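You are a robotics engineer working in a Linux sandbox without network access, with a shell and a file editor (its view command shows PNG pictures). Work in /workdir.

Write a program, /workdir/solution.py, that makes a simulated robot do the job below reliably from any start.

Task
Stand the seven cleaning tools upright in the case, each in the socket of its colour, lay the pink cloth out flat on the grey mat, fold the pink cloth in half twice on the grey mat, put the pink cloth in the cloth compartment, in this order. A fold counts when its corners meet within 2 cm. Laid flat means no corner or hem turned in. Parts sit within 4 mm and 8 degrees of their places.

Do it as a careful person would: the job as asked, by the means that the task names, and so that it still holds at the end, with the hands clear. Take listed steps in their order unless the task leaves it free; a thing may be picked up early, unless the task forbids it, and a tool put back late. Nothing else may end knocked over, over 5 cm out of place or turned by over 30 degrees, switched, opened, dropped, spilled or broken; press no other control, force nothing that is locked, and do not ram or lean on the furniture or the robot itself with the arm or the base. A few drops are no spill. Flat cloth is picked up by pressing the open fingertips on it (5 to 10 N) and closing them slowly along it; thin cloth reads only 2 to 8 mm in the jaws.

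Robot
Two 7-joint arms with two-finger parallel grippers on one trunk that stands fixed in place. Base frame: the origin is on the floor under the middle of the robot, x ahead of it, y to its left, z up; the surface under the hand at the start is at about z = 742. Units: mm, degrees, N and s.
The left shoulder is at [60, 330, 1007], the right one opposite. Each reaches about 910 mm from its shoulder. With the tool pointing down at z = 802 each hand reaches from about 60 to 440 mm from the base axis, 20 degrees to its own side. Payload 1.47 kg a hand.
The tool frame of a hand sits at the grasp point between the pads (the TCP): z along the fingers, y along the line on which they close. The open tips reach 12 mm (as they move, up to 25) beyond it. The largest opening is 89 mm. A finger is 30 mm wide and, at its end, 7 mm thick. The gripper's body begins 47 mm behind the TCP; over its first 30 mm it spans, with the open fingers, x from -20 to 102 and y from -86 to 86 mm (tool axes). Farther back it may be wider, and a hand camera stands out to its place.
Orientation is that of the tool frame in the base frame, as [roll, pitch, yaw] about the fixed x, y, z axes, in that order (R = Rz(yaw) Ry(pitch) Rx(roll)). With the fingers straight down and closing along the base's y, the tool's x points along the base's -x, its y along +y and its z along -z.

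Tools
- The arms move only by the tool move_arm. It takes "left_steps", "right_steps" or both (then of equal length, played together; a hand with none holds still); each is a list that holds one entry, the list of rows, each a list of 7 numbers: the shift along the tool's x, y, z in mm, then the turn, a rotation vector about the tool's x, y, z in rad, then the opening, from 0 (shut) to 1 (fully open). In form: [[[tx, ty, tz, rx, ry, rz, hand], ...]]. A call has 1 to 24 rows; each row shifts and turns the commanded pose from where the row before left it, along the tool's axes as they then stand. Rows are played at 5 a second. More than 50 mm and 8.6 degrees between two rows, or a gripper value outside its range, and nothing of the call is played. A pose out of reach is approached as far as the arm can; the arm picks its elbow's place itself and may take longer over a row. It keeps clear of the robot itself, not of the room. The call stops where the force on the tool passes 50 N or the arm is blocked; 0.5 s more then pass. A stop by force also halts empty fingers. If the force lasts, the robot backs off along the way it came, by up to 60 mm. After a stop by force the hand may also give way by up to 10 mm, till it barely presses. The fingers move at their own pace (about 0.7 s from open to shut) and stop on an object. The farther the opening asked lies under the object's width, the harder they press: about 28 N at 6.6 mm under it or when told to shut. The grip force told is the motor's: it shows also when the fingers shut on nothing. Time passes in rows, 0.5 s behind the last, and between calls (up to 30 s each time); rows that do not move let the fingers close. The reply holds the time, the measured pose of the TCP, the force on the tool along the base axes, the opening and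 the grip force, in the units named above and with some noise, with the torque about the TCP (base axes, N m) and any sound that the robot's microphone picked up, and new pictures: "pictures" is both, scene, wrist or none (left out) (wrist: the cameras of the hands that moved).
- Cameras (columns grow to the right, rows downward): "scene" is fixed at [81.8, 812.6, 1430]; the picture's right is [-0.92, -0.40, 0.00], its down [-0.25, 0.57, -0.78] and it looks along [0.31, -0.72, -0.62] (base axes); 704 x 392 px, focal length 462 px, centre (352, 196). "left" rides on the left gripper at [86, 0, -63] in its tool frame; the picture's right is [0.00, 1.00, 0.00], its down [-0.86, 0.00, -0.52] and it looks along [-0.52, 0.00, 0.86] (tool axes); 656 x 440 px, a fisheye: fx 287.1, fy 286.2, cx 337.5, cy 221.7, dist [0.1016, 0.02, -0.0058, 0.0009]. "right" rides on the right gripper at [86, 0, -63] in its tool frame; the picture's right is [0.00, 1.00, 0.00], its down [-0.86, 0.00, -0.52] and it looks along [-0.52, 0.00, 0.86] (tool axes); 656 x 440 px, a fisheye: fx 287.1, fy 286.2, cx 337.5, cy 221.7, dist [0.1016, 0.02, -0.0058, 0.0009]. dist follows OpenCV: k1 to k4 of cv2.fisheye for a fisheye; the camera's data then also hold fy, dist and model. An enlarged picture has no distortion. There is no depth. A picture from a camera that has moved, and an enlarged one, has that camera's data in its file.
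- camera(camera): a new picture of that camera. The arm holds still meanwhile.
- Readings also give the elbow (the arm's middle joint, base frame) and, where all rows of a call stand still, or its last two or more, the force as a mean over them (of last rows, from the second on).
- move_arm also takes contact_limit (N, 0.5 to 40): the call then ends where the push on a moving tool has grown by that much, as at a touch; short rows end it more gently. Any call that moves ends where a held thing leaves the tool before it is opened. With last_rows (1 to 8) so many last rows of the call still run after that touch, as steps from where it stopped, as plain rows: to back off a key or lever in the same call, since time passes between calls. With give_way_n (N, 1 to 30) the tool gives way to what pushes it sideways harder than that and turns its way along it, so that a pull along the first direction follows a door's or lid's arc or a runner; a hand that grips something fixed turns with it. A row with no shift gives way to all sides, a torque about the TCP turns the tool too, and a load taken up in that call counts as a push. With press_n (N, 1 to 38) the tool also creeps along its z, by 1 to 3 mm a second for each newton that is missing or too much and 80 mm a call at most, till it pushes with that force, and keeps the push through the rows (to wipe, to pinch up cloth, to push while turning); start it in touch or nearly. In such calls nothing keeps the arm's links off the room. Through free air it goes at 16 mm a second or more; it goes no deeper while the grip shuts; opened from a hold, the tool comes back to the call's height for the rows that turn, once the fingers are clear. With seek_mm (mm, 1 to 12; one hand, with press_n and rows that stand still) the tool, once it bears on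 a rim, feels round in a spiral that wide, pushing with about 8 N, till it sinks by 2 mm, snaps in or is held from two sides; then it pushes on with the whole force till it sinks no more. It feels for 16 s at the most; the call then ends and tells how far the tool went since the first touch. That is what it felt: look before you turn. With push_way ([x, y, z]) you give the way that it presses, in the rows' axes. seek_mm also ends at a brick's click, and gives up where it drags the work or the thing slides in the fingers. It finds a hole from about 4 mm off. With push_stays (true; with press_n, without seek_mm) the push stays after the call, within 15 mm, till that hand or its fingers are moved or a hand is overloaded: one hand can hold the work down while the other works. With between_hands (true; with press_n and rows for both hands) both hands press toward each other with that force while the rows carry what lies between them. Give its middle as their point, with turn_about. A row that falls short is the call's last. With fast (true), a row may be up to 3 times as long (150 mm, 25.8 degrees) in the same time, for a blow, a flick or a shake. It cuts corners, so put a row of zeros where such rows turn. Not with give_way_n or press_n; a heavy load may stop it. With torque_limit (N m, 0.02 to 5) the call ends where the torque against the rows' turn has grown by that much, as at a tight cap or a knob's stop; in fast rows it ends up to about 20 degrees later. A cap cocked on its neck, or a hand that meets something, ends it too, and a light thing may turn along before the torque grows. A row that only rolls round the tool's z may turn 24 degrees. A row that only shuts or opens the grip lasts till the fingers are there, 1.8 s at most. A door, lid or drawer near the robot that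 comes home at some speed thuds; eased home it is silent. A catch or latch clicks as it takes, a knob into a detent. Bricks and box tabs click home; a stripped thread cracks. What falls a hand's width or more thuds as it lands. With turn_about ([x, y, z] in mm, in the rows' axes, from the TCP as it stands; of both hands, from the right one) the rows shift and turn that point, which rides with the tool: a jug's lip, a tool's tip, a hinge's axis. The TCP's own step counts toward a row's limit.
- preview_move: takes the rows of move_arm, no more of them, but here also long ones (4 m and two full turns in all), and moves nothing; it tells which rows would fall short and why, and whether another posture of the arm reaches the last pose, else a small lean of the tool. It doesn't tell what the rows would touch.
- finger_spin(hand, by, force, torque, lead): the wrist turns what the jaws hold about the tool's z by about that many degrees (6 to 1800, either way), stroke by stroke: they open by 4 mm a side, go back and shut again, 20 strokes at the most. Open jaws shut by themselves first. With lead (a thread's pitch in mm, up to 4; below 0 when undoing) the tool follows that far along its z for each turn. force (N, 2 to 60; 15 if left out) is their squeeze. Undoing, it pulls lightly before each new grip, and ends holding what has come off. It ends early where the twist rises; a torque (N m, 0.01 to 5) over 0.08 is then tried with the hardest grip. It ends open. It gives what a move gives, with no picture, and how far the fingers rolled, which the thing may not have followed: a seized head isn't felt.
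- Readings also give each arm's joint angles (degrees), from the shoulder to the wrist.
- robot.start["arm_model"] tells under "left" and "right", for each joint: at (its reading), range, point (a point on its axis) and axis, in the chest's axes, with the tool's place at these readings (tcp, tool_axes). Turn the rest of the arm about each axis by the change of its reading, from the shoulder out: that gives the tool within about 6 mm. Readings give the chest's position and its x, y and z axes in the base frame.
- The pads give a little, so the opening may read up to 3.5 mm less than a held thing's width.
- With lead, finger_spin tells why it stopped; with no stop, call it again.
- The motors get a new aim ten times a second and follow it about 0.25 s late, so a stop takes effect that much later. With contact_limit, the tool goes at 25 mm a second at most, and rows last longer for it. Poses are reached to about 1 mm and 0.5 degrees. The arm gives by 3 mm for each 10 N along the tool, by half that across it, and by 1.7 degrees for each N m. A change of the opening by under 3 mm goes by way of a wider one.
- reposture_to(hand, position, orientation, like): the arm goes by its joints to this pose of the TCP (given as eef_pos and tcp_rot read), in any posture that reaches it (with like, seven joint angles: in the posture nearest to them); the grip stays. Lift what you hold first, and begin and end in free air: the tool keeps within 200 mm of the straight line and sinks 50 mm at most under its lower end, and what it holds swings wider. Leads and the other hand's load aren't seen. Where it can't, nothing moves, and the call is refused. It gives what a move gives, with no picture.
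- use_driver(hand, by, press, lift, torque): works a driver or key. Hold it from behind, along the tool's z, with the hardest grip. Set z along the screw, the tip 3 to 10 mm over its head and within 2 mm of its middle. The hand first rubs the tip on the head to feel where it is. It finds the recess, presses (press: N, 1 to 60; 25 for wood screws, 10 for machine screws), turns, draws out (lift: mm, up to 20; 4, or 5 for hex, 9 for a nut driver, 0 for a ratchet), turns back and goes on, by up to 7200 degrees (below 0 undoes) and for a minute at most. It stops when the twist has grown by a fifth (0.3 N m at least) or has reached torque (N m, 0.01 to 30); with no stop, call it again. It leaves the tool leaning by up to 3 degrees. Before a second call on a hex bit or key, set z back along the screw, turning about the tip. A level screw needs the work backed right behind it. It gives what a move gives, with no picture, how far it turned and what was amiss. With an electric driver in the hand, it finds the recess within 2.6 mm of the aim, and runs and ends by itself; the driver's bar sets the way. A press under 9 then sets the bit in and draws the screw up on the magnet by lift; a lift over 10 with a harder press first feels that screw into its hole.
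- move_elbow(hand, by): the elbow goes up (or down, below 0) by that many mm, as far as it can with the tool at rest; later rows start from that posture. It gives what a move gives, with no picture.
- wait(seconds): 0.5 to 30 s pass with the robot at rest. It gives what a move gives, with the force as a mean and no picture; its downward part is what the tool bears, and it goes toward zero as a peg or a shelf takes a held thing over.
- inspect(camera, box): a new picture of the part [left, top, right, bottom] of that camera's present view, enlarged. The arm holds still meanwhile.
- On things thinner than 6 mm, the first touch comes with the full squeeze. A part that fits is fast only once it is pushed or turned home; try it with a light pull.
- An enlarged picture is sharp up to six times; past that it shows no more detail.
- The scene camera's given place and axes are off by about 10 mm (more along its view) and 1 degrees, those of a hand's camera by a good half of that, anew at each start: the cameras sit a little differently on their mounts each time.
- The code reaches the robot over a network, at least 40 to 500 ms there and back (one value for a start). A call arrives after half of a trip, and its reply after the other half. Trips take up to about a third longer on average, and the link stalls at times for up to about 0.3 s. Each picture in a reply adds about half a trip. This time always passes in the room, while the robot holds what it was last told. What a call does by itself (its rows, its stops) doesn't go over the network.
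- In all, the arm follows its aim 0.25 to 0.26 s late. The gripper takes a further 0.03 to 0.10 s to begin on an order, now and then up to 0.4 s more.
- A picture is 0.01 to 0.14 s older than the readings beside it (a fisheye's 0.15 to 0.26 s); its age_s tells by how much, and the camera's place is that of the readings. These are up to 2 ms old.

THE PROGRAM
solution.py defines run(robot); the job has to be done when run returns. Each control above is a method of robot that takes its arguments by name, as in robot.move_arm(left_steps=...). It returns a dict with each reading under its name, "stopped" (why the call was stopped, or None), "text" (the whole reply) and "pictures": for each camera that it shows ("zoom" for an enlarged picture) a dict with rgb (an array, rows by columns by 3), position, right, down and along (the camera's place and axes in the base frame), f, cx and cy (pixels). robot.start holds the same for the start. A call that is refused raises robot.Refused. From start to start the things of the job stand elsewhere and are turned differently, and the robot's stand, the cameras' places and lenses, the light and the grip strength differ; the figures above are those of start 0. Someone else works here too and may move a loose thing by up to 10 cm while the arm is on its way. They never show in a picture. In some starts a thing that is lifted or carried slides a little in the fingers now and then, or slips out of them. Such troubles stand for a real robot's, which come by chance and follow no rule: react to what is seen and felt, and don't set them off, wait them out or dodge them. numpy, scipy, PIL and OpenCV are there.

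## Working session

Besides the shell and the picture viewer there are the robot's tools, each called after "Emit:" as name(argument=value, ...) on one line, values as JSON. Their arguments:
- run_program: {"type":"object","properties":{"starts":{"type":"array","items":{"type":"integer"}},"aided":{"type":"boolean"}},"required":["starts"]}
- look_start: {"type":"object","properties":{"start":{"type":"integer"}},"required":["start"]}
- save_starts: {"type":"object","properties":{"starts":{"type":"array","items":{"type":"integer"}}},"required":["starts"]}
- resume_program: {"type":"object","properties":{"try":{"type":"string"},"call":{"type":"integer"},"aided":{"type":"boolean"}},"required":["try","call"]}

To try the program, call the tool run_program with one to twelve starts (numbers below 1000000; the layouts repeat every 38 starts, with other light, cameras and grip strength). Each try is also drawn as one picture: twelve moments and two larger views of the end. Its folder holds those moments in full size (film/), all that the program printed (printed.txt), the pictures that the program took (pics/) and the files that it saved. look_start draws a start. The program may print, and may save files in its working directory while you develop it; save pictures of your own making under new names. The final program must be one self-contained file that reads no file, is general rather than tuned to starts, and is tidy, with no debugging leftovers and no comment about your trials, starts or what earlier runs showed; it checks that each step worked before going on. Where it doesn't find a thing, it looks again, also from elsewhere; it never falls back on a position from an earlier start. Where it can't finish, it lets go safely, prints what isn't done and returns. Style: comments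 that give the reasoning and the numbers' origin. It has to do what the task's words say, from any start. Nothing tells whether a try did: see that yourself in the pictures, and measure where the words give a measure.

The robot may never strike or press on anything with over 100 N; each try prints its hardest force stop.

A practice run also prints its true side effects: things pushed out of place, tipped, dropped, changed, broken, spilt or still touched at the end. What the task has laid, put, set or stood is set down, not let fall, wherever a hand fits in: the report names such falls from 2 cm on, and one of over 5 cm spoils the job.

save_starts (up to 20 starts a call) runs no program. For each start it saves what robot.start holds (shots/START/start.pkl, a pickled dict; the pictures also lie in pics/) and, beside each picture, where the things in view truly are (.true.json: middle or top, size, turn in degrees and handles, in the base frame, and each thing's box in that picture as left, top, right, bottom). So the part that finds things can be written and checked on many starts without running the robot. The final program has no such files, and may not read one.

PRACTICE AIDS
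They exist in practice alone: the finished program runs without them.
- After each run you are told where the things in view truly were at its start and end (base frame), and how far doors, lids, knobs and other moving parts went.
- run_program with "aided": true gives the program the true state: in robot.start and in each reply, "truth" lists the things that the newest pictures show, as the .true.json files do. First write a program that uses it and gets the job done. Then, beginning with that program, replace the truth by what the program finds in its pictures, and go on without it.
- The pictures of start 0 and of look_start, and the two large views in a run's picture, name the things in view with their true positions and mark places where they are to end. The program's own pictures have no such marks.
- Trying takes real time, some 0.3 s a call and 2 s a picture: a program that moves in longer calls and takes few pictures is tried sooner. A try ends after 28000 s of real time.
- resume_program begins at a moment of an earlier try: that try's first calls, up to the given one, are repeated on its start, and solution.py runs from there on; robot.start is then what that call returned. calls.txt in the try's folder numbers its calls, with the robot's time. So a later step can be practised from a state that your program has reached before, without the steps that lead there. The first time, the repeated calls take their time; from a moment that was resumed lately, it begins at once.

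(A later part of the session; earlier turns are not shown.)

View /workdir/w/a.png

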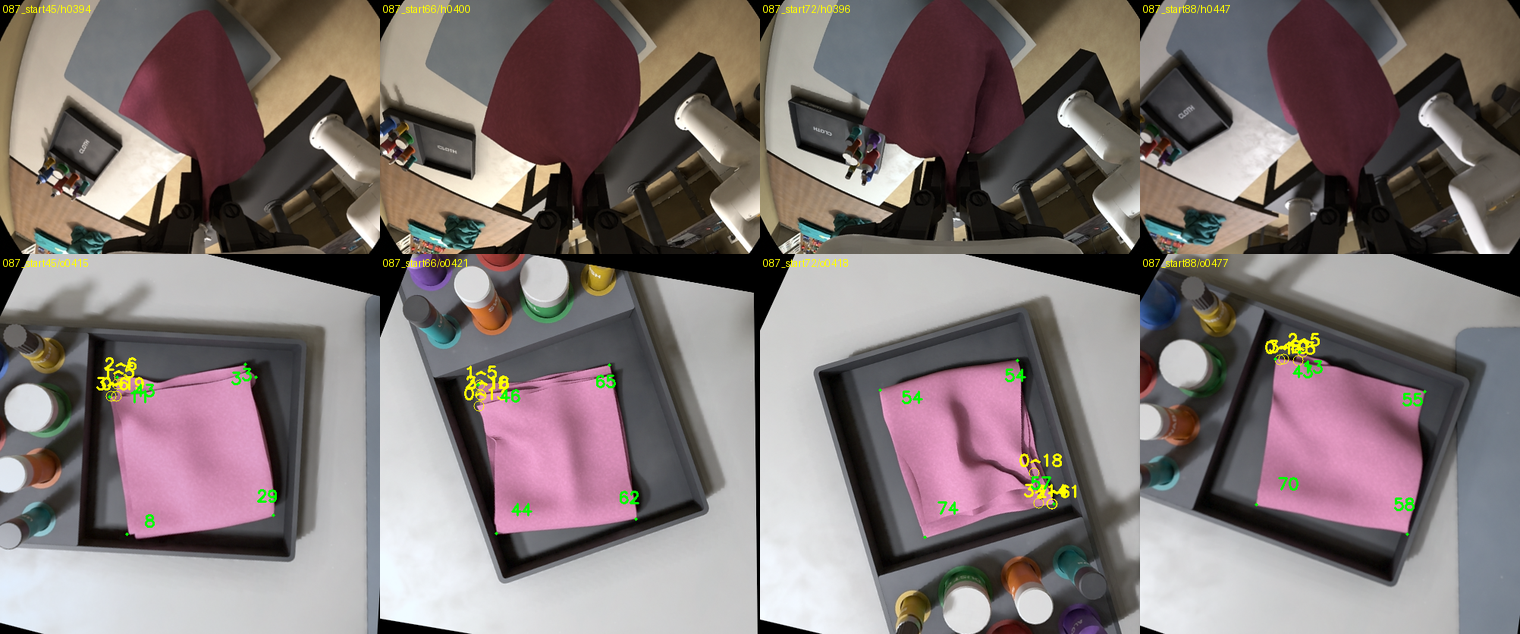

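```bash
cd /workdir; wc -l src/*; cat src/65_fold.py
```

```text
   252 src/10_base.py
   208 src/20_rig.py
   142 src/30_find.py
   141 src/32_toolsee.py
   255 src/35_site.py
   241 src/40_tools.py
   199 src/50_clothsee.py
   254 src/55_handling.py
   368 src/60_cloth.py
   183 src/65_fold.py
    36 src/70_run.py
  2279 total
# ------------------------------------------------------------------------------------------
# Folding the cloth and putting it away
# ------------------------------------------------------------------------------------------
FOLD_PATH = ((205, 140, 0), (185, 112, 0), (130, 72, 15), (65, 38, 35), (0, 16, 50))
PACKET_PATH = ((145, 285, -42), (145, 168, -42), (130, 125, -37), (82, 68, -27), (28, 25, -12), (0, 7, -2))
# Turning one end over onto the other, as (share of the way, height, lean toward that other end).
FLIP_PATH = ((0, 0, 65), (0.07, 40, 35), (0.25, 70, 5), (0.5, 82, -20), (0.75, 70, -40), (0.93, 40, -55), (1, 18, -55))
OVERHANG, BITE = 22.0, 19.0     # of the end beyond the table, and of the fingers on it
OFF_HEMS = 52.0
FOLDED_SIDES = {1: ((112, 250), (150, 295)), 2: ((112, 125), (144, 149))}
PACKET_GAP, PACKET_BITE = 84.0, 24.0


class Folder(Spreader):
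    """Lifted at the middles of two opposite sides, the cloth hangs in two halves and is laid down
    folded once. Fingers that pinch from above take only the top layer, so for the second fold
    one end is laid over the table's edge, where a finger gets under both."""

    def __init__(self, site):
        super().__init__(site)
        self.trails = []        # for each fold made so far, the bearing from it to the free edges

    @property
    def brink(self):
        """The y of the table's right edge."""
        return self.site.mat.middle[1] + TABLE_FROM_MAT[0, 1]

    def is_folded(self, outline, times):
        """Corners that are 20 mm apart would make a side 10 mm longer or leave as much missing.
        Halves that lie askew show best along the first fold's free hems, which lie flattest."""
        least, most = FOLDED_SIDES[times]
        if len(self.trails) == times: log('folded?', times, outline.sides, outline.missing)
        sides = np.sort(outline.sides).reshape(2, 2).T
        return (len(self.trails) >= times and np.all((least < sides) & (sides < most)) and outline.missing.max() < 15
                and outline.sides[outline.side_before(self.trails[0] + 180)] < CLOTH_SIZE + 9)

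    def flip_poses(self, start, end):
        """The right hand's ideal poses for turning the cloth over, with its tips going from start to end."""
        turn = bearing(end - start)
        return [{self.rig.right: Pose.putting(TIP, at_height(start + share * (end - start), MAT_Z + height), turn - 90, lean * toward(turn))}
                for share, height, lean in FLIP_PATH]

    def fold_once(self, outline):
        """It is laid down wholly on the mat, and then once more with its end over the brink."""
        mat, plans = self.site.mat, []
        k = outline.side_before(90)
        holds = list(self.pair_holds((outline.mid_side(k), outline.mid_side(k + 2)), ANY_TILT))
        for (cost, hold), x in itertools.product(sorted(holds, key=lambda option: option[0])[:6], mat.middle[0] + np.arange(-100, 101, 20)):
            turn = 180 * round(hold.frame.turn / 180)
            goal = Frame(np.array([x, self.brink - OVERHANG + HALF]) - 48 * toward(turn), turn)
            start = np.array([x, self.brink]) + (HALF / 2 - OFF_HEMS) * toward(turn)
            with suppress(Setback):
                ideals = hold.ideal(goal, *FOLD_PATH[-1]), *self.flip_poses(start, start + (0, CLOTH_SIZE - 2 * BITE))[::3]
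                plans.append((cost + sum(map(shortfall, ideals)) / 15 + abs(x - mat.middle[0]) / 200, hold, goal))
        try:
            hold, goal = self.choose(plans, FOLD_PATH, "fold the cloth")
        except NoRoom:      # there is more of it nearer to the robot and further from the case
            return self.pull(outline, 90 * np.argmax(mat.to_local(outline.middle)))
        log('fold', goal.middle - mat.middle, goal.turn, hold.leaning, [int(length(p.lean)) for p in hold.poses.values()], shortfall(hold.ideal(goal, *FOLD_PATH[-1])))
        self.pinch(self.hover(hold, outline, FOLD_GAP))
        for place, over in ((Frame(goal.middle + (0, OVERHANG + 28), goal.turn), 0), (goal, 80)):
            self.hoist(hold, place, *FOLD_PATH[0][:2], over=over)
            self.lay(hold, place, FOLD_PATH)
            self.rig.settle()
            hold = hold.moved(place)
        self.release(hold.poses)
        self.trails, self.known_corners = [goal.turn], goal.to_base([(HALF - 25, -HALF), (HALF - 25, HALF)])

    def scoop(self, pose):
        """Takes the lower finger down outside the overhanging end, in under it and up to this
        pose. Then the upper finger closes on it."""
        hand, inward = self.rig.right, at_height(unit(pose.lean), 0)

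        def station(back, height, gap):
            lower = np.array([0, -np.sign(pose.axes[2, 1]) * gap / 2, finger_reach(gap)])
            return Pose.putting(lower, pose.to_base(TIP) - back * inward + height * UP, pose.yaw, pose.lean)

        self.site.travel(hand, station(BITE + 15, 60, 62), 62)
        self.rig.move(*(hand.to(station(*place, 62), stride=12) for place in ((BITE + 15, -30), (0, -30), (0, 0))),
                      hand.to(station(0, 0, 0), 0, rows=6), hand.to(rows=2))
        self.check_hold([hand])

    def fold_again(self, outline):
        rig, k = self.rig, outline.side_before(90)
        ends = np.roll(outline.quad, -k, axis=0).reshape(2, 2, 2)
        corners = np.array([max(end, key=lambda point: point @ toward(self.trails[0])) for end in ends])
        end = corners[1] + OFF_HEMS * unit(ends[1].mean(axis=0) - corners[1])
        along = unit(ends[1].mean(axis=0) - ends[0].mean(axis=0))
        span = (end[1] - self.brink + OVERHANG - BITE) / along[1]
        log('flip', end, along, span)
        ideals = self.flip_poses(end - span * along, end - (CLOTH_SIZE + 6 - span) * along)
        self.scoop(ideals[0][rig.right])
        rig.move(*(together(within_reach(ideal), stride=12) for ideal in ideals[1:]))
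        self.check_hold([rig.right])
        self.release([rig.right])
        self.trails[1:], self.known_corners = [bearing(along)], corners[1:]

    def pat(self, hold, frame, ground=MAT_Z):
        """Where the cloth was held its upper layers stay arched, till they are pressed down."""
        poses = hold.at(frame, 32 - PACKET_BITE, ground - MAT_Z)
        self.rig.move(together(poses, 50, gap=0, rows=4))
        self.press(poses, DRAW)
        self.rig.move(together(poses, 40, stride=10), together(poses, HOVER, gap=PACKET_GAP, rows=4))

    def stow(self, outline):
        """The fingers stand on the mat either side of the packet's loose corner, so they gather
        up all four layers just where these have to stay together. Hanging from there, it is laid
        down along a diagonal of the compartment."""
        self.rig.rest(self.rig.right)
        self.site.check_case(self.rig.left)
        case = self.site.case
        corner = max(outline.quad, key=lambda point: point @ toward(self.trails).sum(axis=0))
        turn = bearing(outline.quad.mean(axis=0) - corner)
        frame = Frame(corner + PACKET_BITE * toward(turn), turn)
        options = [(-tilt / 6, Pose.putting(TIP, at_height(frame.middle, MAT_Z + corner_drop(tilt)), yaw, tilt * toward(turn)))
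                   for tilt in (-3, -12, -22, -32) for yaw in (turn, turn + 180)]
        pinches = [(cost - hand.side / 2, poses) for hand in self.rig.hands for cost, poses in self.pinches({hand: options}, PACKET_GAP)]
        plans = []
        for (cost, poses), diagonal in itertools.product(pinches, (45, -45, 135, -135)):
            hold, trail = Hold(frame, poses), case.turn + diagonal
            goal = Frame(case.to_base(COMPARTMENT_AT) - (96 - PACKET_BITE) * toward(trail), trail)
            with suppress(Setback):
                strain = sum(shortfall(hold.ideal(goal, *station)) for station in PACKET_PATH)
                plans.append((cost + abs(diagonal) / 180 + strain / 40, hold, goal))
        hold, goal = self.choose(plans, PACKET_PATH, "put the cloth away")
        log('stow', [h.side for h in hold.poses], case.middle, hold.frame.turn, goal.turn, goal.turn - case.turn, hold.leaning, [length(p.lean) for p in hold.poses.values()], [shortfall(hold.ideal(goal, *station)) for station in PACKET_PATH])
        self.hover(hold, outline, PACKET_GAP)
        self.pat(hold, frame)
        self.pinch(hold.at(frame, height=finger_reach(PACKET_GAP) - TIP[2]), slide=at_height(PACKET_BITE * toward(turn), 0))
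        self.rig.move(*(together(hold.at(frame, 0.6 * back, *rest), stride=25) for back, *rest in PACKET_PATH[-3::-1]))
        self.lay(hold, goal, PACKET_PATH)
        self.release(hold.poses)
        self.pat(hold, goal, CASE_FLOOR)

    def tuck_in(self):
        """Tells whether the packet is in its compartment, after pushing in what rests on the wall."""
        rig, case, hand = self.rig, self.site.case, self.rig.left
        compartment = Frame(case.to_base(COMPARTMENT_AT), case.turn)
        for _ in range(4):
            rig.rest(rig.right)
            rig.move(hand.to(hand.view_pose(at_height(compartment.middle, CASE_FLOOR), 330, above=18), OPEN))
            rig.settle()
            outline = Outline.seen(hand.look_closely(level_grid(compartment.middle, 130, CASE_TOP, 130)), compartment.middle, 160, CASE_TOP)
            if outline is None:
                return False
            local = compartment.to_local(outline.points)
            index, axis = peak(np.abs(local))
            excess = abs(local[index, axis]) - COMPARTMENT_SIZE / 2
            log('stowed?', outline.sides, outline.missing, excess)
            if not 2 < excess < 40:
                break
            frame = Frame(outline.points[index], case.turn + 90 * axis + 180 * (local[index, axis] > 0))
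            path = (-20, 40), (-20, 0), (excess + 12, 0)
            with suppress(NoRoom):
                hold = self.fingertips(frame, CASE_TOP + 2.5, path)
                for pusher, pose in hold.at(frame, *path[0]).items():
                    rig.rest(rig.other(pusher))
                    self.site.travel(pusher, pose, 0)
                self.stroke(hold, path)
        return excess < 10

    def step(self):
        """Looks at the cloth and does what comes next. Tells whether the job was finished already.
        A fold that has come out badly is spread out again."""
        try:
            outline = self.look()
            if self.is_folded(outline, 2):
                self.stow(outline)
            elif self.is_folded(outline, 1):
                self.fold_again(outline)
            elif not self.is_flat(outline):
                self.trails = []
                self.spread(outline)
            elif not self.smooth_corners(outline):
                self.fold_once(outline)
        except Astray:
            if len(self.trails) == 2 and self.tuck_in():
                return True
            self.trails = []
            self.fetch()
        return False
```

```bash
cd /workdir; cat src/35_site.py; cat src/70_run.py
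```

```text
# ------------------------------------------------------------------------------------------
# What stands where, and how much room a hand has among it
# ------------------------------------------------------------------------------------------
def finger_reach(gap):
    """How far the fingertips lie beyond the TCP; they swing back as they open."""
    return float(np.interp(gap, [0, 15, 30, 45, 60, 75, 89], [24.3, 25.2, 24.9, 23.4, 21, 17.2, 12.3]))


def corner_drop(tilt):
    """How far a fingertip's corner lies under its middle when the hand is tilted edgeways."""
    return 15 * abs(np.sin(np.radians(tilt)))


@lru_cache
def hand_points(hand, gap):
    """Points on the outside of the hand, in the tool's axes, from boxes round its parts."""
    pad, end, knuckle = gap / 2, finger_reach(gap), 52 + 0.38 * gap
    finger = [(-15, 15, pad, pad + 7, end - 15, end), (-15, 15, pad, pad + 13, end - 52, end - 15),
              (-9, 9, pad, pad + 23, end - 52, end - 28), (-10, 10, pad, (pad + 23 + knuckle) / 2, end - 60, end - 45),
              (-10, 10, pad, knuckle, end - 85, end - 58)]
    boxes = [(box, 5) for box in finger] + [((a, b, -d, -c, e, f), 5) for a, b, c, d, e, f in finger]
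    x, y, z = hand.camera_at
    boxes += [((-27, 27, -52, 52, -90, -47), 9), ((-56, 45, -50, 50, -290, -75), 20),
              ((x - 14, x + 28, y - 15, y + 15, z - 34, z + 10), 9), ((30, x, -6, 6, -115, z - 15), 12)]
    points = []
    for box, pitch in boxes:
        low, high = np.array(box[::2], float), np.array(box[1::2], float)
        lines = [np.linspace(a, b, int((b - a) / pitch) + 2) for a, b in zip(low, high)]
        solid = np.stack(np.meshgrid(*lines), axis=-1).reshape(-1, 3)
        points.append(solid[np.any((solid == low) | (solid == high), axis=1)])
    return np.concatenate(points)


class Site:
    """The latest knowledge of the table."""

    def __init__(self, rig):
        self.rig = rig
        self.case = self.mat = None
        self.tools = {}

    def socket(self, kind):
        """The tool as it is to stand."""
        return Tool(kind, at_height(self.case.to_base(kind.socket), CASE_FLOOR), UP)

    def packed(self, kind):
        tool = self.tools.get(kind)
        return tool is not None and tool.upright and length(tool.foot - self.socket(kind).foot) < 4

    def on_table(self, points, margin=0.0):
        local = self.mat.to_local(points)
        return np.all((local > TABLE_FROM_MAT[0] + margin) & (local < TABLE_FROM_MAT[1] - margin), axis=-1)

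    def ground(self, points):
        """The height of what a thing would rest on at these places."""
        def within(local, size):
            return np.all(np.abs(local) < size / 2, axis=-1)

        in_case = self.case.to_local(points)
        return np.select([within(in_case - COMPARTMENT_AT, COMPARTMENT_SIZE), within(in_case, CASE_SIZE),
                          within(self.mat.to_local(points), MAT_SIZE)], [CASE_FLOOR, CASE_TOP, MAT_Z], TABLE_Z)

    def case_distance(self, points):
        local = self.case.to_local(points)
        hollow = np.abs(local - COMPARTMENT_AT).max(axis=1) - COMPARTMENT_SIZE / 2
        solid = outside(*(np.abs(local) - CASE_SIZE / 2).T, points[:, 2] - CASE_TOP)
        return np.maximum(solid, np.minimum(-hollow, points[:, 2] - CASE_FLOOR))

    def fixed_clearance(self, points):
        """The least distance of these points from the table, the wall and the case."""
        wall = TABLE_FROM_MAT[1, 0] - self.mat.to_local(points)[:, 0].max()
        return min(points[:, 2].min() - TABLE_Z, wall, self.case_distance(points).min())

    def tool_clearance(self, points, ignore=None):
        return min((tool.distance(points).min() for tool in self.tools.values() if tool.kind is not ignore),
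                   default=np.inf)

    def clearance(self, points):
        return min(self.fixed_clearance(points), self.tool_clearance(points))

    def travel(self, hand, goal, gap=None, load=()):
        """Up, across and down, high enough to pass everything by 15 mm, also with the points
        of a load. The way across curves round the shoulder, where the arm can't go."""
        start = hand.pose
        points = np.concatenate([hand_points(hand, max(hand.gap, gap or 0)), start.to_local(np.reshape(load, (-1, 3)))])
        for height in min(start.tcp[2], goal.tcp[2]) + np.arange(0, 190, 10):
            ends = [[hand.heading(pose.tcp), length((pose.tcp - hand.shoulder)[:2]), max(pose.tcp[2], height),
                     wrap(pose.yaw, hand.heading(pose.tcp)), *pose.lean] for pose in (start, goal)]
            path = [hand.raised(Pose(at_height(hand.shoulder[:2] + radius * toward(heading), z), yaw, np.array(lean)), 0)
                    for heading, radius, z, yaw, *lean in np.linspace(*ends, 31)]
            if all(self.clearance(pose.to_base(points)) > 15 for pose in path):
                break
        self.rig.move(hand.to(path[0], stride=25))
        self.rig.move(*(hand.to(pose, gap) for pose in path[10::10]), hand.to(goal, stride=30))

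    def look_down(self, hand, place, distance=400, slant=0):
        self.rig.move(hand.to(hand.view_pose(at_height(place, TABLE_Z), distance, slant), OPEN))
        self.rig.settle()
        return hand.look()

    def search(self, hand, spot, name):
        """Looks at the table from one place after another on this hand's side."""
        for x, y in ((540, 220), (680, 300), (440, 150), (600, 60), (600, 450)):
            view = self.look_down(hand, (x, 80 + y * hand.side))
            found = spot(view)
            if found:
                return found
        raise Setback(f"the {name} was not found")

    def balance_white(self, hand):
        """The table round the case is neutral, so its colour is that of the light and camera."""
        view = hand.look()
        points = at_height(self.case.middle + 230 * toward(np.arange(0, 360, 2)), TABLE_Z)
        colours = np.stack([view.sample(channel, points) for channel in cv2.split(view.picture["rgb"])], axis=1)
        colours = colours[view.shows(points) & (colours.max(axis=1) < 250)].astype(float)
        if len(colours) > 10:
            light = colours[colours.min(axis=1) >= np.median(colours.min(axis=1))]
            hand.white = np.clip(np.median(light / light.mean(axis=1, keepdims=True), axis=0), 0.85, 1.15)

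    def calibrate(self, hand, views, doubt):
        """The given camera poses are off by more than the sockets' play. Seen from several
        sides and distances, the rings fix both the camera's true mount and the case."""
        sightings = []
        for distance, slant, twist in views:
            field = socket_field(self.case)
            self.rig.move(hand.to(hand.view_pose(field.mean(axis=0), distance, slant, twist, above=8)))
            self.rig.settle()
            if not sightings:
                self.balance_white(hand)
            view = hand.look_closely(field)
            rings = ring_middles(view, self.case)
            if len(rings) >= 3:
                sightings.append((view.picture, list(rings), view.project(at_height(list(rings.values()), CASE_TOP))))
        if len(sightings) < len(views) - 1:
            raise Setback("the rings were not seen well enough to calibrate")
        mount, case, errors = fit_mount(sightings, self.case, doubt)
        if errors.max() > 2:
            raise Setback("the views of the rings disagree")
        hand.mount = mount
        return case

    def survey(self):
        """Finds case and mat, and calibrates both cameras."""
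        rig, left, right = self.rig, self.rig.left, self.rig.right
        rig.rest(right)
        rig.rest(left)
        self.case = self.search(left, spot_case, "case")
        self.case = self.calibrate(left, ((380, 0, 0), (280, 0, 90), (220, -20, 0), (280, 0, -90), (330, 20, -20)), 30)
        rig.rest(left)
        self.calibrate(right, ((440, 15, 0), (400, 15, 70), (340, 0, 0), (400, 15, -70)), 1)
        self.mat = self.search(right, spot_mat, "mat")
        rig.rest(right)
        return True

    def follow_case(self, view):
        """Updates the case from the rings in a picture; tells whether they were about there."""
        rings = ring_middles(view, self.case)
        while rings:
            local, seen = np.array([kind.socket for kind in rings], float), np.array(list(rings.values()))
            # One or two rings can only confirm the case's place and trim it a little.
            shift = np.clip((seen - self.case.to_base(local)).mean(axis=0), -3, 3)
            case = fit_frame(local, seen) if len(rings) > 2 else Frame(self.case.middle + shift, self.case.turn)
            errors = length(case.to_base(local) - seen)
            if errors.max() < 0.8:
                packed = [kind for kind in KINDS if self.packed(kind)]
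                self.case = case
                self.tools.update({kind: self.socket(kind) for kind in packed})
                return True
            del rings[list(rings)[np.argmax(errors)]]
        return False

    def check_case(self, hand):
        """Looks closely at the rings, and for the whole case anew if they aren't there."""
        for slant in (0, 0, 12):
            field = socket_field(self.case)
            self.rig.move(hand.to(hand.view_pose(field.mean(axis=0), 380, slant, above=8)))
            self.rig.settle()
            if self.follow_case(hand.look_closely(field)):
                return
            self.case = self.search(hand, spot_case, "case")
        raise Setback("the rings on the case were not seen clearly")

    def spot_tool(self, kind, views, least=0.35):
        """The tool as it best explains these pictures: packed, standing or lying. Or None."""
        matches = [colour_match(view.rgb, kind) for view in views]

        def best_two(scores):
            """A true place looks right from two sides, even if it is hidden from others."""
            return np.tensordot([0.4, 0.6], np.sort(scores, axis=0)[-2:], 1)

        def rated(foot, axis, lowest=0.0):
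            foot, axis = (array.reshape(-1, 3) for array in np.broadcast_arrays(foot, axis))
            if not len(foot):
                return 0, None
            scores = best_two([Tool(kind, foot, axis).likeness(*seen, lowest) for seen in zip(views, matches)])
            return scores.max(), Tool(kind, foot[np.argmax(scores)], axis[np.argmax(scores)])

        def coloured(points):
            return points[best_two([view.sample(match, points) for view, match in zip(views, matches)]) > 0.5]

        places = level_grid(self.mat.to_base(TABLE_FROM_MAT.mean(axis=0)), 480, 0, 3.0).reshape(-1, 3)
        places = places[self.on_table(places, -30)]
        places[:, 2] = self.ground(places)
        level = at_height(toward(np.arange(0, 360, 12)), 0)
        low = 0.35 * kind.body      # under the label's white letters
        packed = rated(self.socket(kind).foot + level_grid(np.zeros(2), 2, 0, 2.0), UP, CASE_TOP - CASE_FLOOR)
        standing = rated(coloured(places + low * UP) - low * UP, UP)
        lying = rated(coloured(places + kind.radius * UP)[:, None] - low * level, level)
        # The more freedom a guess has, the better it has to fit. Little shows of a packed tool,
        # so it also counts that this one has been felt to go in.
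        score, tool = max((1.5 * packed[0] + 0.33 * self.packed(kind), self.socket(kind)),
                          standing, (lying[0] - 0.1, lying[1]), key=lambda entry: entry[0])
        if self.packed(kind) and length((tool.at(low) - self.socket(kind).foot)[:2]) < 25:
            tool = self.socket(kind)
        return tool if score > least else None

    def find_tools(self):
        """Looks the table over until all the tools are found. Packed ones hide each other, so
        where there is doubt it looks at the sockets from close by, and then everywhere else."""
        hand, views = self.rig.left, []
        self.rig.rest(self.rig.right)
        self.rig.rest(hand)
        self.check_case(hand)
        for places, distance in ((self.mat.to_base([(-20, 580), (-90, 430), (-20, 280), (-90, 130)]), 400),
                                 (self.case.to_base([(-120, -70), (-120, 70)]), 290),
                                 (self.mat.to_base([(60, -40), (160, 250), (160, 500)]), 400)):
            views += [self.look_down(hand, place, distance, slant=-12) for place in places]
            found = {kind: self.spot_tool(kind, views) for kind in KINDS}
            self.tools = {kind: tool for kind, tool in found.items() if tool}
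            if all(tool and tool.foot[2] < CASE_TOP for tool in found.values()):
                return

    def right_way_round(self, tool):
        """Only the edges of its neutral top tell which way a fallen tool points. A shadow or
        a highlight may blur them in one view, so three are taken."""
        hand, guesses, contrasts = self.rig.left, [tool, tool.reversed], np.zeros(2)
        self.rig.rest(self.rig.right)
        for slant, aside in ((25, 0), (0, 20), (0, -20)):
            self.rig.move(hand.to(hand.view_pose(tool.at(tool.kind.body / 2), 290, slant, aside=aside), OPEN))
            self.rig.settle()
            view = hand.look_closely(tool.hull(45))
            fits = [refit_tool(view, guess) or guess for guess in guesses]
            contrasts += [fit.contrast for fit in fits]
            log('way', contrasts * 100, terr(tool))
        return fits[np.argmax(contrasts)]

    def check_neighbours(self, view, tool):
        """Makes sure that no other tool has been put near this one since the table was seen."""
        for kind, known in self.tools.items():
            if kind is not tool.kind and not self.packed(kind) and length(known.foot - tool.foot) < 220:
                seen = self.spot_tool(kind, [view, view], 0.7)
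                if seen and seen.upright and length(seen.foot - known.foot) > 20 and refit_tool(view, seen):
                    raise Setback(f"the {kind.name} has been moved")


# ------------------------------------------------------------------------------------------
# The job
# ------------------------------------------------------------------------------------------
def run(robot):
    troubles = Setback, robot.Refused

    def make_safe(let_go):
        for _ in range(3):
            try:
                return let_go()
            except troubles as trouble:
                print(f"While letting go: {trouble}")

    def persist(step, let_go, tries):
        """Repeats a step, each time from a new look, till it tells that its work is done."""
        for _ in range(tries):
            try:
                if step():
                    return True
            except troubles as trouble:
                print(f"Setback: {trouble}")
                make_safe(let_go)
        return False

    site = Site(Rig(robot))
    packer, folder = Packer(site), Folder(site)
    packed = persist(site.survey, packer.let_go, 3) and persist(packer.step, packer.let_go, 14)
    stowed = packed and persist(folder.step, folder.let_go, 36)
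    # The cloth has been carried past the tools, so they get a last look.
    packed = persist(packer.step, packer.let_go, 4) if stowed else packed
    make_safe(packer.let_go)

    undone = [f"stand the {kind.name} in its socket" for kind in KINDS if not (packed or site.packed(kind))]
    if not stowed:
        undone += ["lay the cloth out flat and fold it", "fold it a second time", "put it in its compartment"][len(folder.trails):]
    print("Not done: " + "; ".join(undone) if undone else "The kit is packed.")
```

```bash
cd /workdir; cat src/40_tools.py; cat w/t22.py; ls runs 2>/dev/null | tail -3; ls -d */ | head -30
```

```text
# ------------------------------------------------------------------------------------------
# Packing the tools
# ------------------------------------------------------------------------------------------
SOCKET_DEPTH = CASE_TOP - CASE_FLOOR
SIDE_ROOM = 5.0     # between each open finger and the tool; neighbours stand from 18 mm away
GOOD_CLEARANCE = 4.0
TALLEST = max(kind.height for kind in KINDS)


@dataclass(frozen=True)
class Grip:
    """A way to hold a tool: the fingertips at a height on it, and the hand tilted from its axis
    toward the camera's side, about the line on which the fingers close."""
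    hand: Hand
    kind: Kind
    tilt: float
    height: float

    @classmethod
    def for_packing(cls, hand, kind, tilt):
        """With 22 mm of the pads on the tool, as long as that leaves 5 mm over the case."""
        return cls(hand, kind, tilt, max(kind.shoulder - 22, SOCKET_DEPTH + 5 + corner_drop(tilt)))

    @property
    def gap(self):
        return 2 * (self.kind.radius + SIDE_ROOM)

    def pose(self, tool, yaw):
        """The hand's pose on the upright tool."""
        return Pose.putting(TIP, tool.at(self.height), yaw, self.tilt * toward(yaw))


class Packer:
    """Takes the tools to their sockets."""

    def __init__(self, site):
        self.site, self.rig = site, site.rig
        self.loads = {}     # for a hand that holds a tool: the tool and the hand's pose as taken

    # -------------------------------------------------------------------------- planning
    def room(self, hand, pose, points, kind):
        """The hand's clearance at a pose on a tool, if it can get there and lift from there.
        The fingers are meant to come close to case and table, so 2 mm are enough for those."""
        if not (hand.reaches(pose) and hand.reaches(pose + 120 * UP)):
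            return -np.inf
        points = pose.to_base(points)
        fixed = self.site.fixed_clearance(points)
        return min(self.site.tool_clearance(points, kind), fixed if fixed < 2 else np.inf)

    def best_yaw(self, grip, tool):
        """The clearance and yaw of the roomiest way round that an upright tool can be held."""
        points, options = hand_points(grip.hand, grip.gap), []
        for twist in range(-112, 113, 7):
            yaw = grip.hand.heading(tool.foot) + twist
            room = self.room(grip.hand, grip.pose(tool, yaw), points, tool.kind)
            options.append((min(room, 14) - abs(twist) / 60, room, yaw))
        return max(options)[1:]

    def choose_grip(self, tool):
        """The straightest grip with room and reach both at the tool and at its socket (or else
        the roomiest), and its clearance."""
        options = []
        for tilt, hand in itertools.product((0, 10, 20, -10, 30, -20, 38, 46), self.rig.hands):
            grip = Grip.for_packing(hand, tool.kind, tilt)
            options.append((grip, min(self.best_yaw(grip, at)[0] for at in (tool, self.site.socket(tool.kind)))))
            if options[-1][1] >= GOOD_CLEARANCE:
                break
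        return max(options, key=lambda option: option[1])

    def choose_order(self, kinds):
        """The usual order; but a hand that has to lean out over the near sockets to reach the
        far ones must fill those first."""
        site, known = self.site, self.site.tools

        def tightest(order):
            site.tools, rooms = dict(known), [GOOD_CLEARANCE]
            for kind in order:
                rooms += [self.choose_grip(known[kind])[1]] if known[kind].upright else []
                site.tools[kind] = site.socket(kind)
            site.tools = known
            return min(rooms)

        def lateness(kind, weight):
            return KINDS.index(kind) - weight * length(site.socket(kind).foot - self.rig.left.shoulder)

        if tightest(kinds) >= GOOD_CLEARANCE:
            return kinds
        return max((sorted(kinds, key=lambda kind: lateness(kind, weight)) for weight in (0, 0.03, 0.1, 1)), key=tightest)

    def free_places(self, kind):
        """Places on the bare table with 40 mm of room round them; roomy ones in easy reach first."""
        site = self.site
        places = level_grid(site.mat.to_base(TABLE_FROM_MAT.mean(axis=0)), 400, TABLE_Z, 40).reshape(-1, 3)
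        places = places[site.on_table(places, 60) & (site.ground(places) == TABLE_Z)]
        rooms = np.array([min(site.tool_clearance(place[None], kind), site.case_distance(place[None])[0],
                              site.mat.to_local(place)[1] - MAT_SIZE[1] / 2) for place in places])
        costs = np.abs(length(places - self.rig.left.shoulder) - 560) / 5 - np.minimum(rooms, 110)
        return [places[index] for index in np.argsort(costs) if rooms[index] > 40 + kind.radius]

    def grips_on_lying(self, tool, leans, shares=(0.7, 0.5)):
        """Each (grip, pose) with room on a lying tool, at these shares of its length. The fingers
        lean toward its foot by one of the given angles, with the camera toward its top (side 1)
        or toward its foot (-1)."""
        kind = tool.kind
        for (side, lean), share, hand in itertools.product(leans, shares, self.rig.hands):
            grip = Grip(hand, kind, side * (90 - lean), share * kind.shoulder)
            fingers = -np.sin(np.radians(lean)) * tool.axis - np.cos(np.radians(lean)) * UP
            past_axis = (kind.radius - 3 - corner_drop(lean)) / -fingers[2]
            pose = Pose.putting(TIP, tool.at(grip.height) + past_axis * fingers,
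                                bearing(side * tool.axis), -lean * tool.axis[:2])
            if self.room(hand, pose, hand_points(hand, grip.gap), kind) > 2:
                yield grip, pose

    # -------------------------------------------------------------------------- moving
    def descend(self, hand, pose, heights):
        """Comes down on a pose in stages, each of which takes out what the last one missed.
        Going on downward keeps the play in the joints to one side."""
        for height in heights:
            self.rig.move(hand.to(pose + height * UP, stride=12))

    def held(self, hand):
        tool, pose = self.loads[hand]
        return tool.carried(pose, hand.pose)

    def take(self, grip, pose):
        """Takes a tool at about that pose. Someone may have moved it, or put another beside it,
        so the hand looks again from just above and feels its way down."""
        site, rig, hand, kind = self.site, self.rig, grip.hand, grip.kind
        rig.rest(rig.other(hand))
        expected = site.tools[kind]
        over = expected.hull()[:, 2].max() + 20 + corner_drop(length(pose.lean)) - pose.to_base(TIP)[2]
        # A steeply tilted hand has its camera right over the tool, so it looks from further back.
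        end_on = bool(expected.upright and length((pose.to_base(hand.camera_at) - expected.foot)[:2]) < 25)
        site.travel(hand, pose + over * UP + end_on * at_height(-55 * toward(pose.yaw), TALLEST - kind.height), grip.gap)
        rig.settle()
        site.check_neighbours(hand.look(), expected)
        tool = refit_tool(hand.look_closely(expected.hull(30)), expected)
        if tool is None:
            raise Setback(f"the {kind.name} is no longer where it was")
        pose = pose.moved_with(expected.frame, tool.frame)
        self.descend(hand, pose, end_on * [over + TALLEST - kind.height] + [over - 8, over - 14])
        if rig.move(hand.to(pose, stride=4), contact_limit=4) and hand.pose.tcp[2] > pose.tcp[2] + 4:
            raise Setback(f"the fingers met something on their way to the {kind.name}")
        rig.move(hand.to(gap=2 * kind.radius - 8, rows=2), hand.to(rows=2))
        if abs(hand.gap - 2 * kind.radius) > 4:
            raise Setback(f"the {kind.name} is not between the fingers")
        self.loads[hand] = tool.carried(pose, hand.pose), hand.pose
        del site.tools[kind]

    def release(self, hand):
        tool, gap = self.held(hand), hand.gap + 2 * SIDE_ROOM
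        del self.loads[hand]
        self.rig.move(hand.to(gap=gap), hand.to(rows=2))
        self.rig.move(hand.to(hand.pose + (tool.hull()[:, 2].max() + 30 - hand.tip[2]) * UP, stride=12))

    def set_down(self, hand, pose):
        """Lowers a held tool until it bears on what is under it, and lets go."""
        self.site.travel(hand, pose + 25 * UP, load=self.held(hand).hull())
        self.rig.move(hand.to(pose + -10 * UP, stride=2), contact_limit=3)
        self.release(hand)

    def insert(self, grip):
        site, rig, hand, kind = self.site, self.rig, grip.hand, grip.kind
        yaw = self.best_yaw(grip, site.socket(kind))[1]
        site.travel(hand, grip.pose(site.socket(kind), yaw) + (SOCKET_DEPTH + 30) * UP, load=self.held(hand).hull())
        # Seen from the same place, rings and tool share the camera's errors, which so cancel.
        rig.settle()
        if not site.follow_case(hand.look_closely(socket_field(site.case))):
            raise Setback("the case is no longer where it was")
        tool = refit_held(hand.look_closely(self.held(hand).hull(20)), self.held(hand), hand.pose)
        if tool is None:
            raise Setback(f"the {kind.name} has shifted too far in the fingers")
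        axis = tool.axis @ hand.pose.axes
        tilt = np.degrees(np.arctan2(axis[0], -axis[2]))
        home = Pose.putting(hand.pose.to_local(tool.foot), site.socket(kind).foot, yaw, tilt * toward(yaw))
        self.descend(hand, home + SOCKET_DEPTH * UP, (20, 12, 6))
        rig.move(hand.to(home + -8 * UP, stride=2), contact_limit=4)
        if hand.gap < 2 * kind.radius - 5:
            raise Slipped(f"the {kind.name} has left the fingers")
        if hand.pose.tcp[2] - home.tcp[2] > 6:      # it bears on the rim or binds
            rig.move(hand.to(rows=3), press_n=8, seek_mm=4, push_way=(-UP @ hand.pose.axes).tolist())
        log('inserted', kind.name, hand.pose.tcp - home.tcp)
        if hand.pose.tcp[2] - home.tcp[2] > SOCKET_DEPTH / 2:
            raise Setback(f"the {kind.name} did not go into its socket")
        self.release(hand)
        site.tools[kind] = site.socket(kind)

    def stand_up(self, tool):
        """Stands a fallen tool on a free place. The hand can't go level so near the table, so
        it takes the tool at a slant and makes the quarter turn through the vertical. Where
        there is no room for that, the tool is first laid where there is."""
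        kind, slants = tool.kind, ((1, 28), (-1, 45))
        places = self.free_places(kind)
        for (grip, pose), place in itertools.product(self.grips_on_lying(tool, slants), places):
            room, yaw = self.best_yaw(grip, Tool(kind, place, UP))
            if room > 3 * GOOD_CLEARANCE:
                self.take(grip, pose)
                foot = grip.hand.pose.to_local(self.held(grip.hand).foot)
                return self.set_down(grip.hand, Pose.putting(foot, place, yaw, grip.tilt * toward(yaw)))
        steep = self.grips_on_lying(tool, itertools.product((1, -1), (0, 20, -20)), (0.5, 0.7, 0.3, 0.9, 0.2, 0.1))
        for (grip, pose), place, turn in itertools.product(steep, places, range(0, 360, 45)):
            axis = at_height(toward(turn), 0)
            laid = Tool(kind, place + kind.radius * UP - kind.height / 2 * axis, axis)
            goal = pose.moved_with(tool.frame, laid.frame) + (laid.foot[2] - tool.foot[2]) * UP
            if (self.room(grip.hand, goal, hand_points(grip.hand, grip.gap), kind) > GOOD_CLEARANCE
                    and any(self.grips_on_lying(laid, slants))):
                self.take(grip, pose)
                return self.set_down(grip.hand, goal)
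        raise NoRoom(f"there is no way to stand the {kind.name} up")

    def let_go(self):
        """Puts back what a hand still holds, and takes the hands clear."""
        for hand in self.rig.hands:
            if hand in self.loads and hand.gap > hand.asked_gap + 3:
                self.set_down(hand, self.loads[hand][1])
            self.loads.pop(hand, None)
            if hand.tip[2] < TABLE_Z + 120:
                self.rig.move(hand.to(gap=max(hand.gap + 6, hand.asked_gap)), hand.to(hand.pose + 60 * UP, stride=12))
            self.rig.rest(hand)

    def step(self):
        """Looks the table over and packs what is loose. Tells whether all was packed already."""
        site = self.site
        site.find_tools()
        loose = [kind for kind in KINDS if kind in site.tools and not site.packed(kind)]
        if not loose and len(site.tools) < len(KINDS):
            raise Setback("not found: " + ", ".join(kind.name for kind in KINDS if kind not in site.tools))
        for kind in self.choose_order(loose):
            tool = site.tools[kind]
            # One that there is no room for may get some when the others are out of its way.
            with suppress(NoRoom):
                if not tool.upright:
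                    self.stand_up(site.right_way_round(tool))
                    break
                grip, room = self.choose_grip(tool)
                if room > 0:
                    self.take(grip, grip.pose(tool, self.best_yaw(grip, tool)[1]))
                    self.insert(grip)
        return not loose


import sys,re,json,cv2,numpy as np
sys.path.insert(0,'/workdir/w')
import sol
from sol import *
sol.log=lambda *a:None
def view(run,name,mount,white=1.0):
    p=json.load(open(f'/workdir/runs/{run}/pics/{name}.json')); p={k:(np.array(v) if isinstance(v,list) else v) for k,v in p.items()}
    p['rgb']=cv2.imread(f'/workdir/runs/{run}/pics/{name}.png')[...,::-1]; return View(p,np.array(mount),white)
if __name__=='__main__':
    run='086_start48'; m=[-2.86, -1.46, 6.99, -0.27, -0.26, -0.46]
    print(json.load(open(f'/workdir/runs/{run}/pics/241_left.json')).keys())
    s=Site.__new__(Site); s.case=Frame(np.array([681.6,276.5]),-106.95); s.mat=Frame(np.array([560.,-105]),0)
    class H: 
        def look(s): return view(run,'010_left',m)
    h=H(); s.balance_white(h); print(h.white)
    V=[view(run,f'{n}_left',m,h.white) for n in (241,245,248,251,254,258,261,265,268)]; k=KINDS[1]; ims=[]
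    for v in V:
        M=colour_match(v.rgb,k); a=s.socket(k); b=Tool(k,np.array([649.1,414.3,770]),UP)
        print(round(float(a.likeness(v,M,24)),2),round(float(b.likeness(v,M)),2))
        c=v.project(a.at(40)); im=[cv2.resize(cv2.getRectSubPix(np.ascontiguousarray(x).astype('u1'),(70,70),tuple(map(float,c))),None,fx=3,fy=3) for x in (v.rgb[...,::-1].clip(0,255),np.dstack([M*255]*3))]
        for p in v.project(a.surface(v.position,np.linspace(29,47,6),(-45,0,45))): cv2.circle(im[1],tuple(((p-c)*3+105).astype(int).tolist()),1,(0,0,255),-1)
        ims.append(np.vstack(im))
    cv2.imwrite('/workdir/w/a.png',np.hstack(ims[:6]+ims[7:]))
087_start88
087_start91
087_start94
__pycache__/
old/
pics/
runs/
shots/
src/
start0/
w/
```

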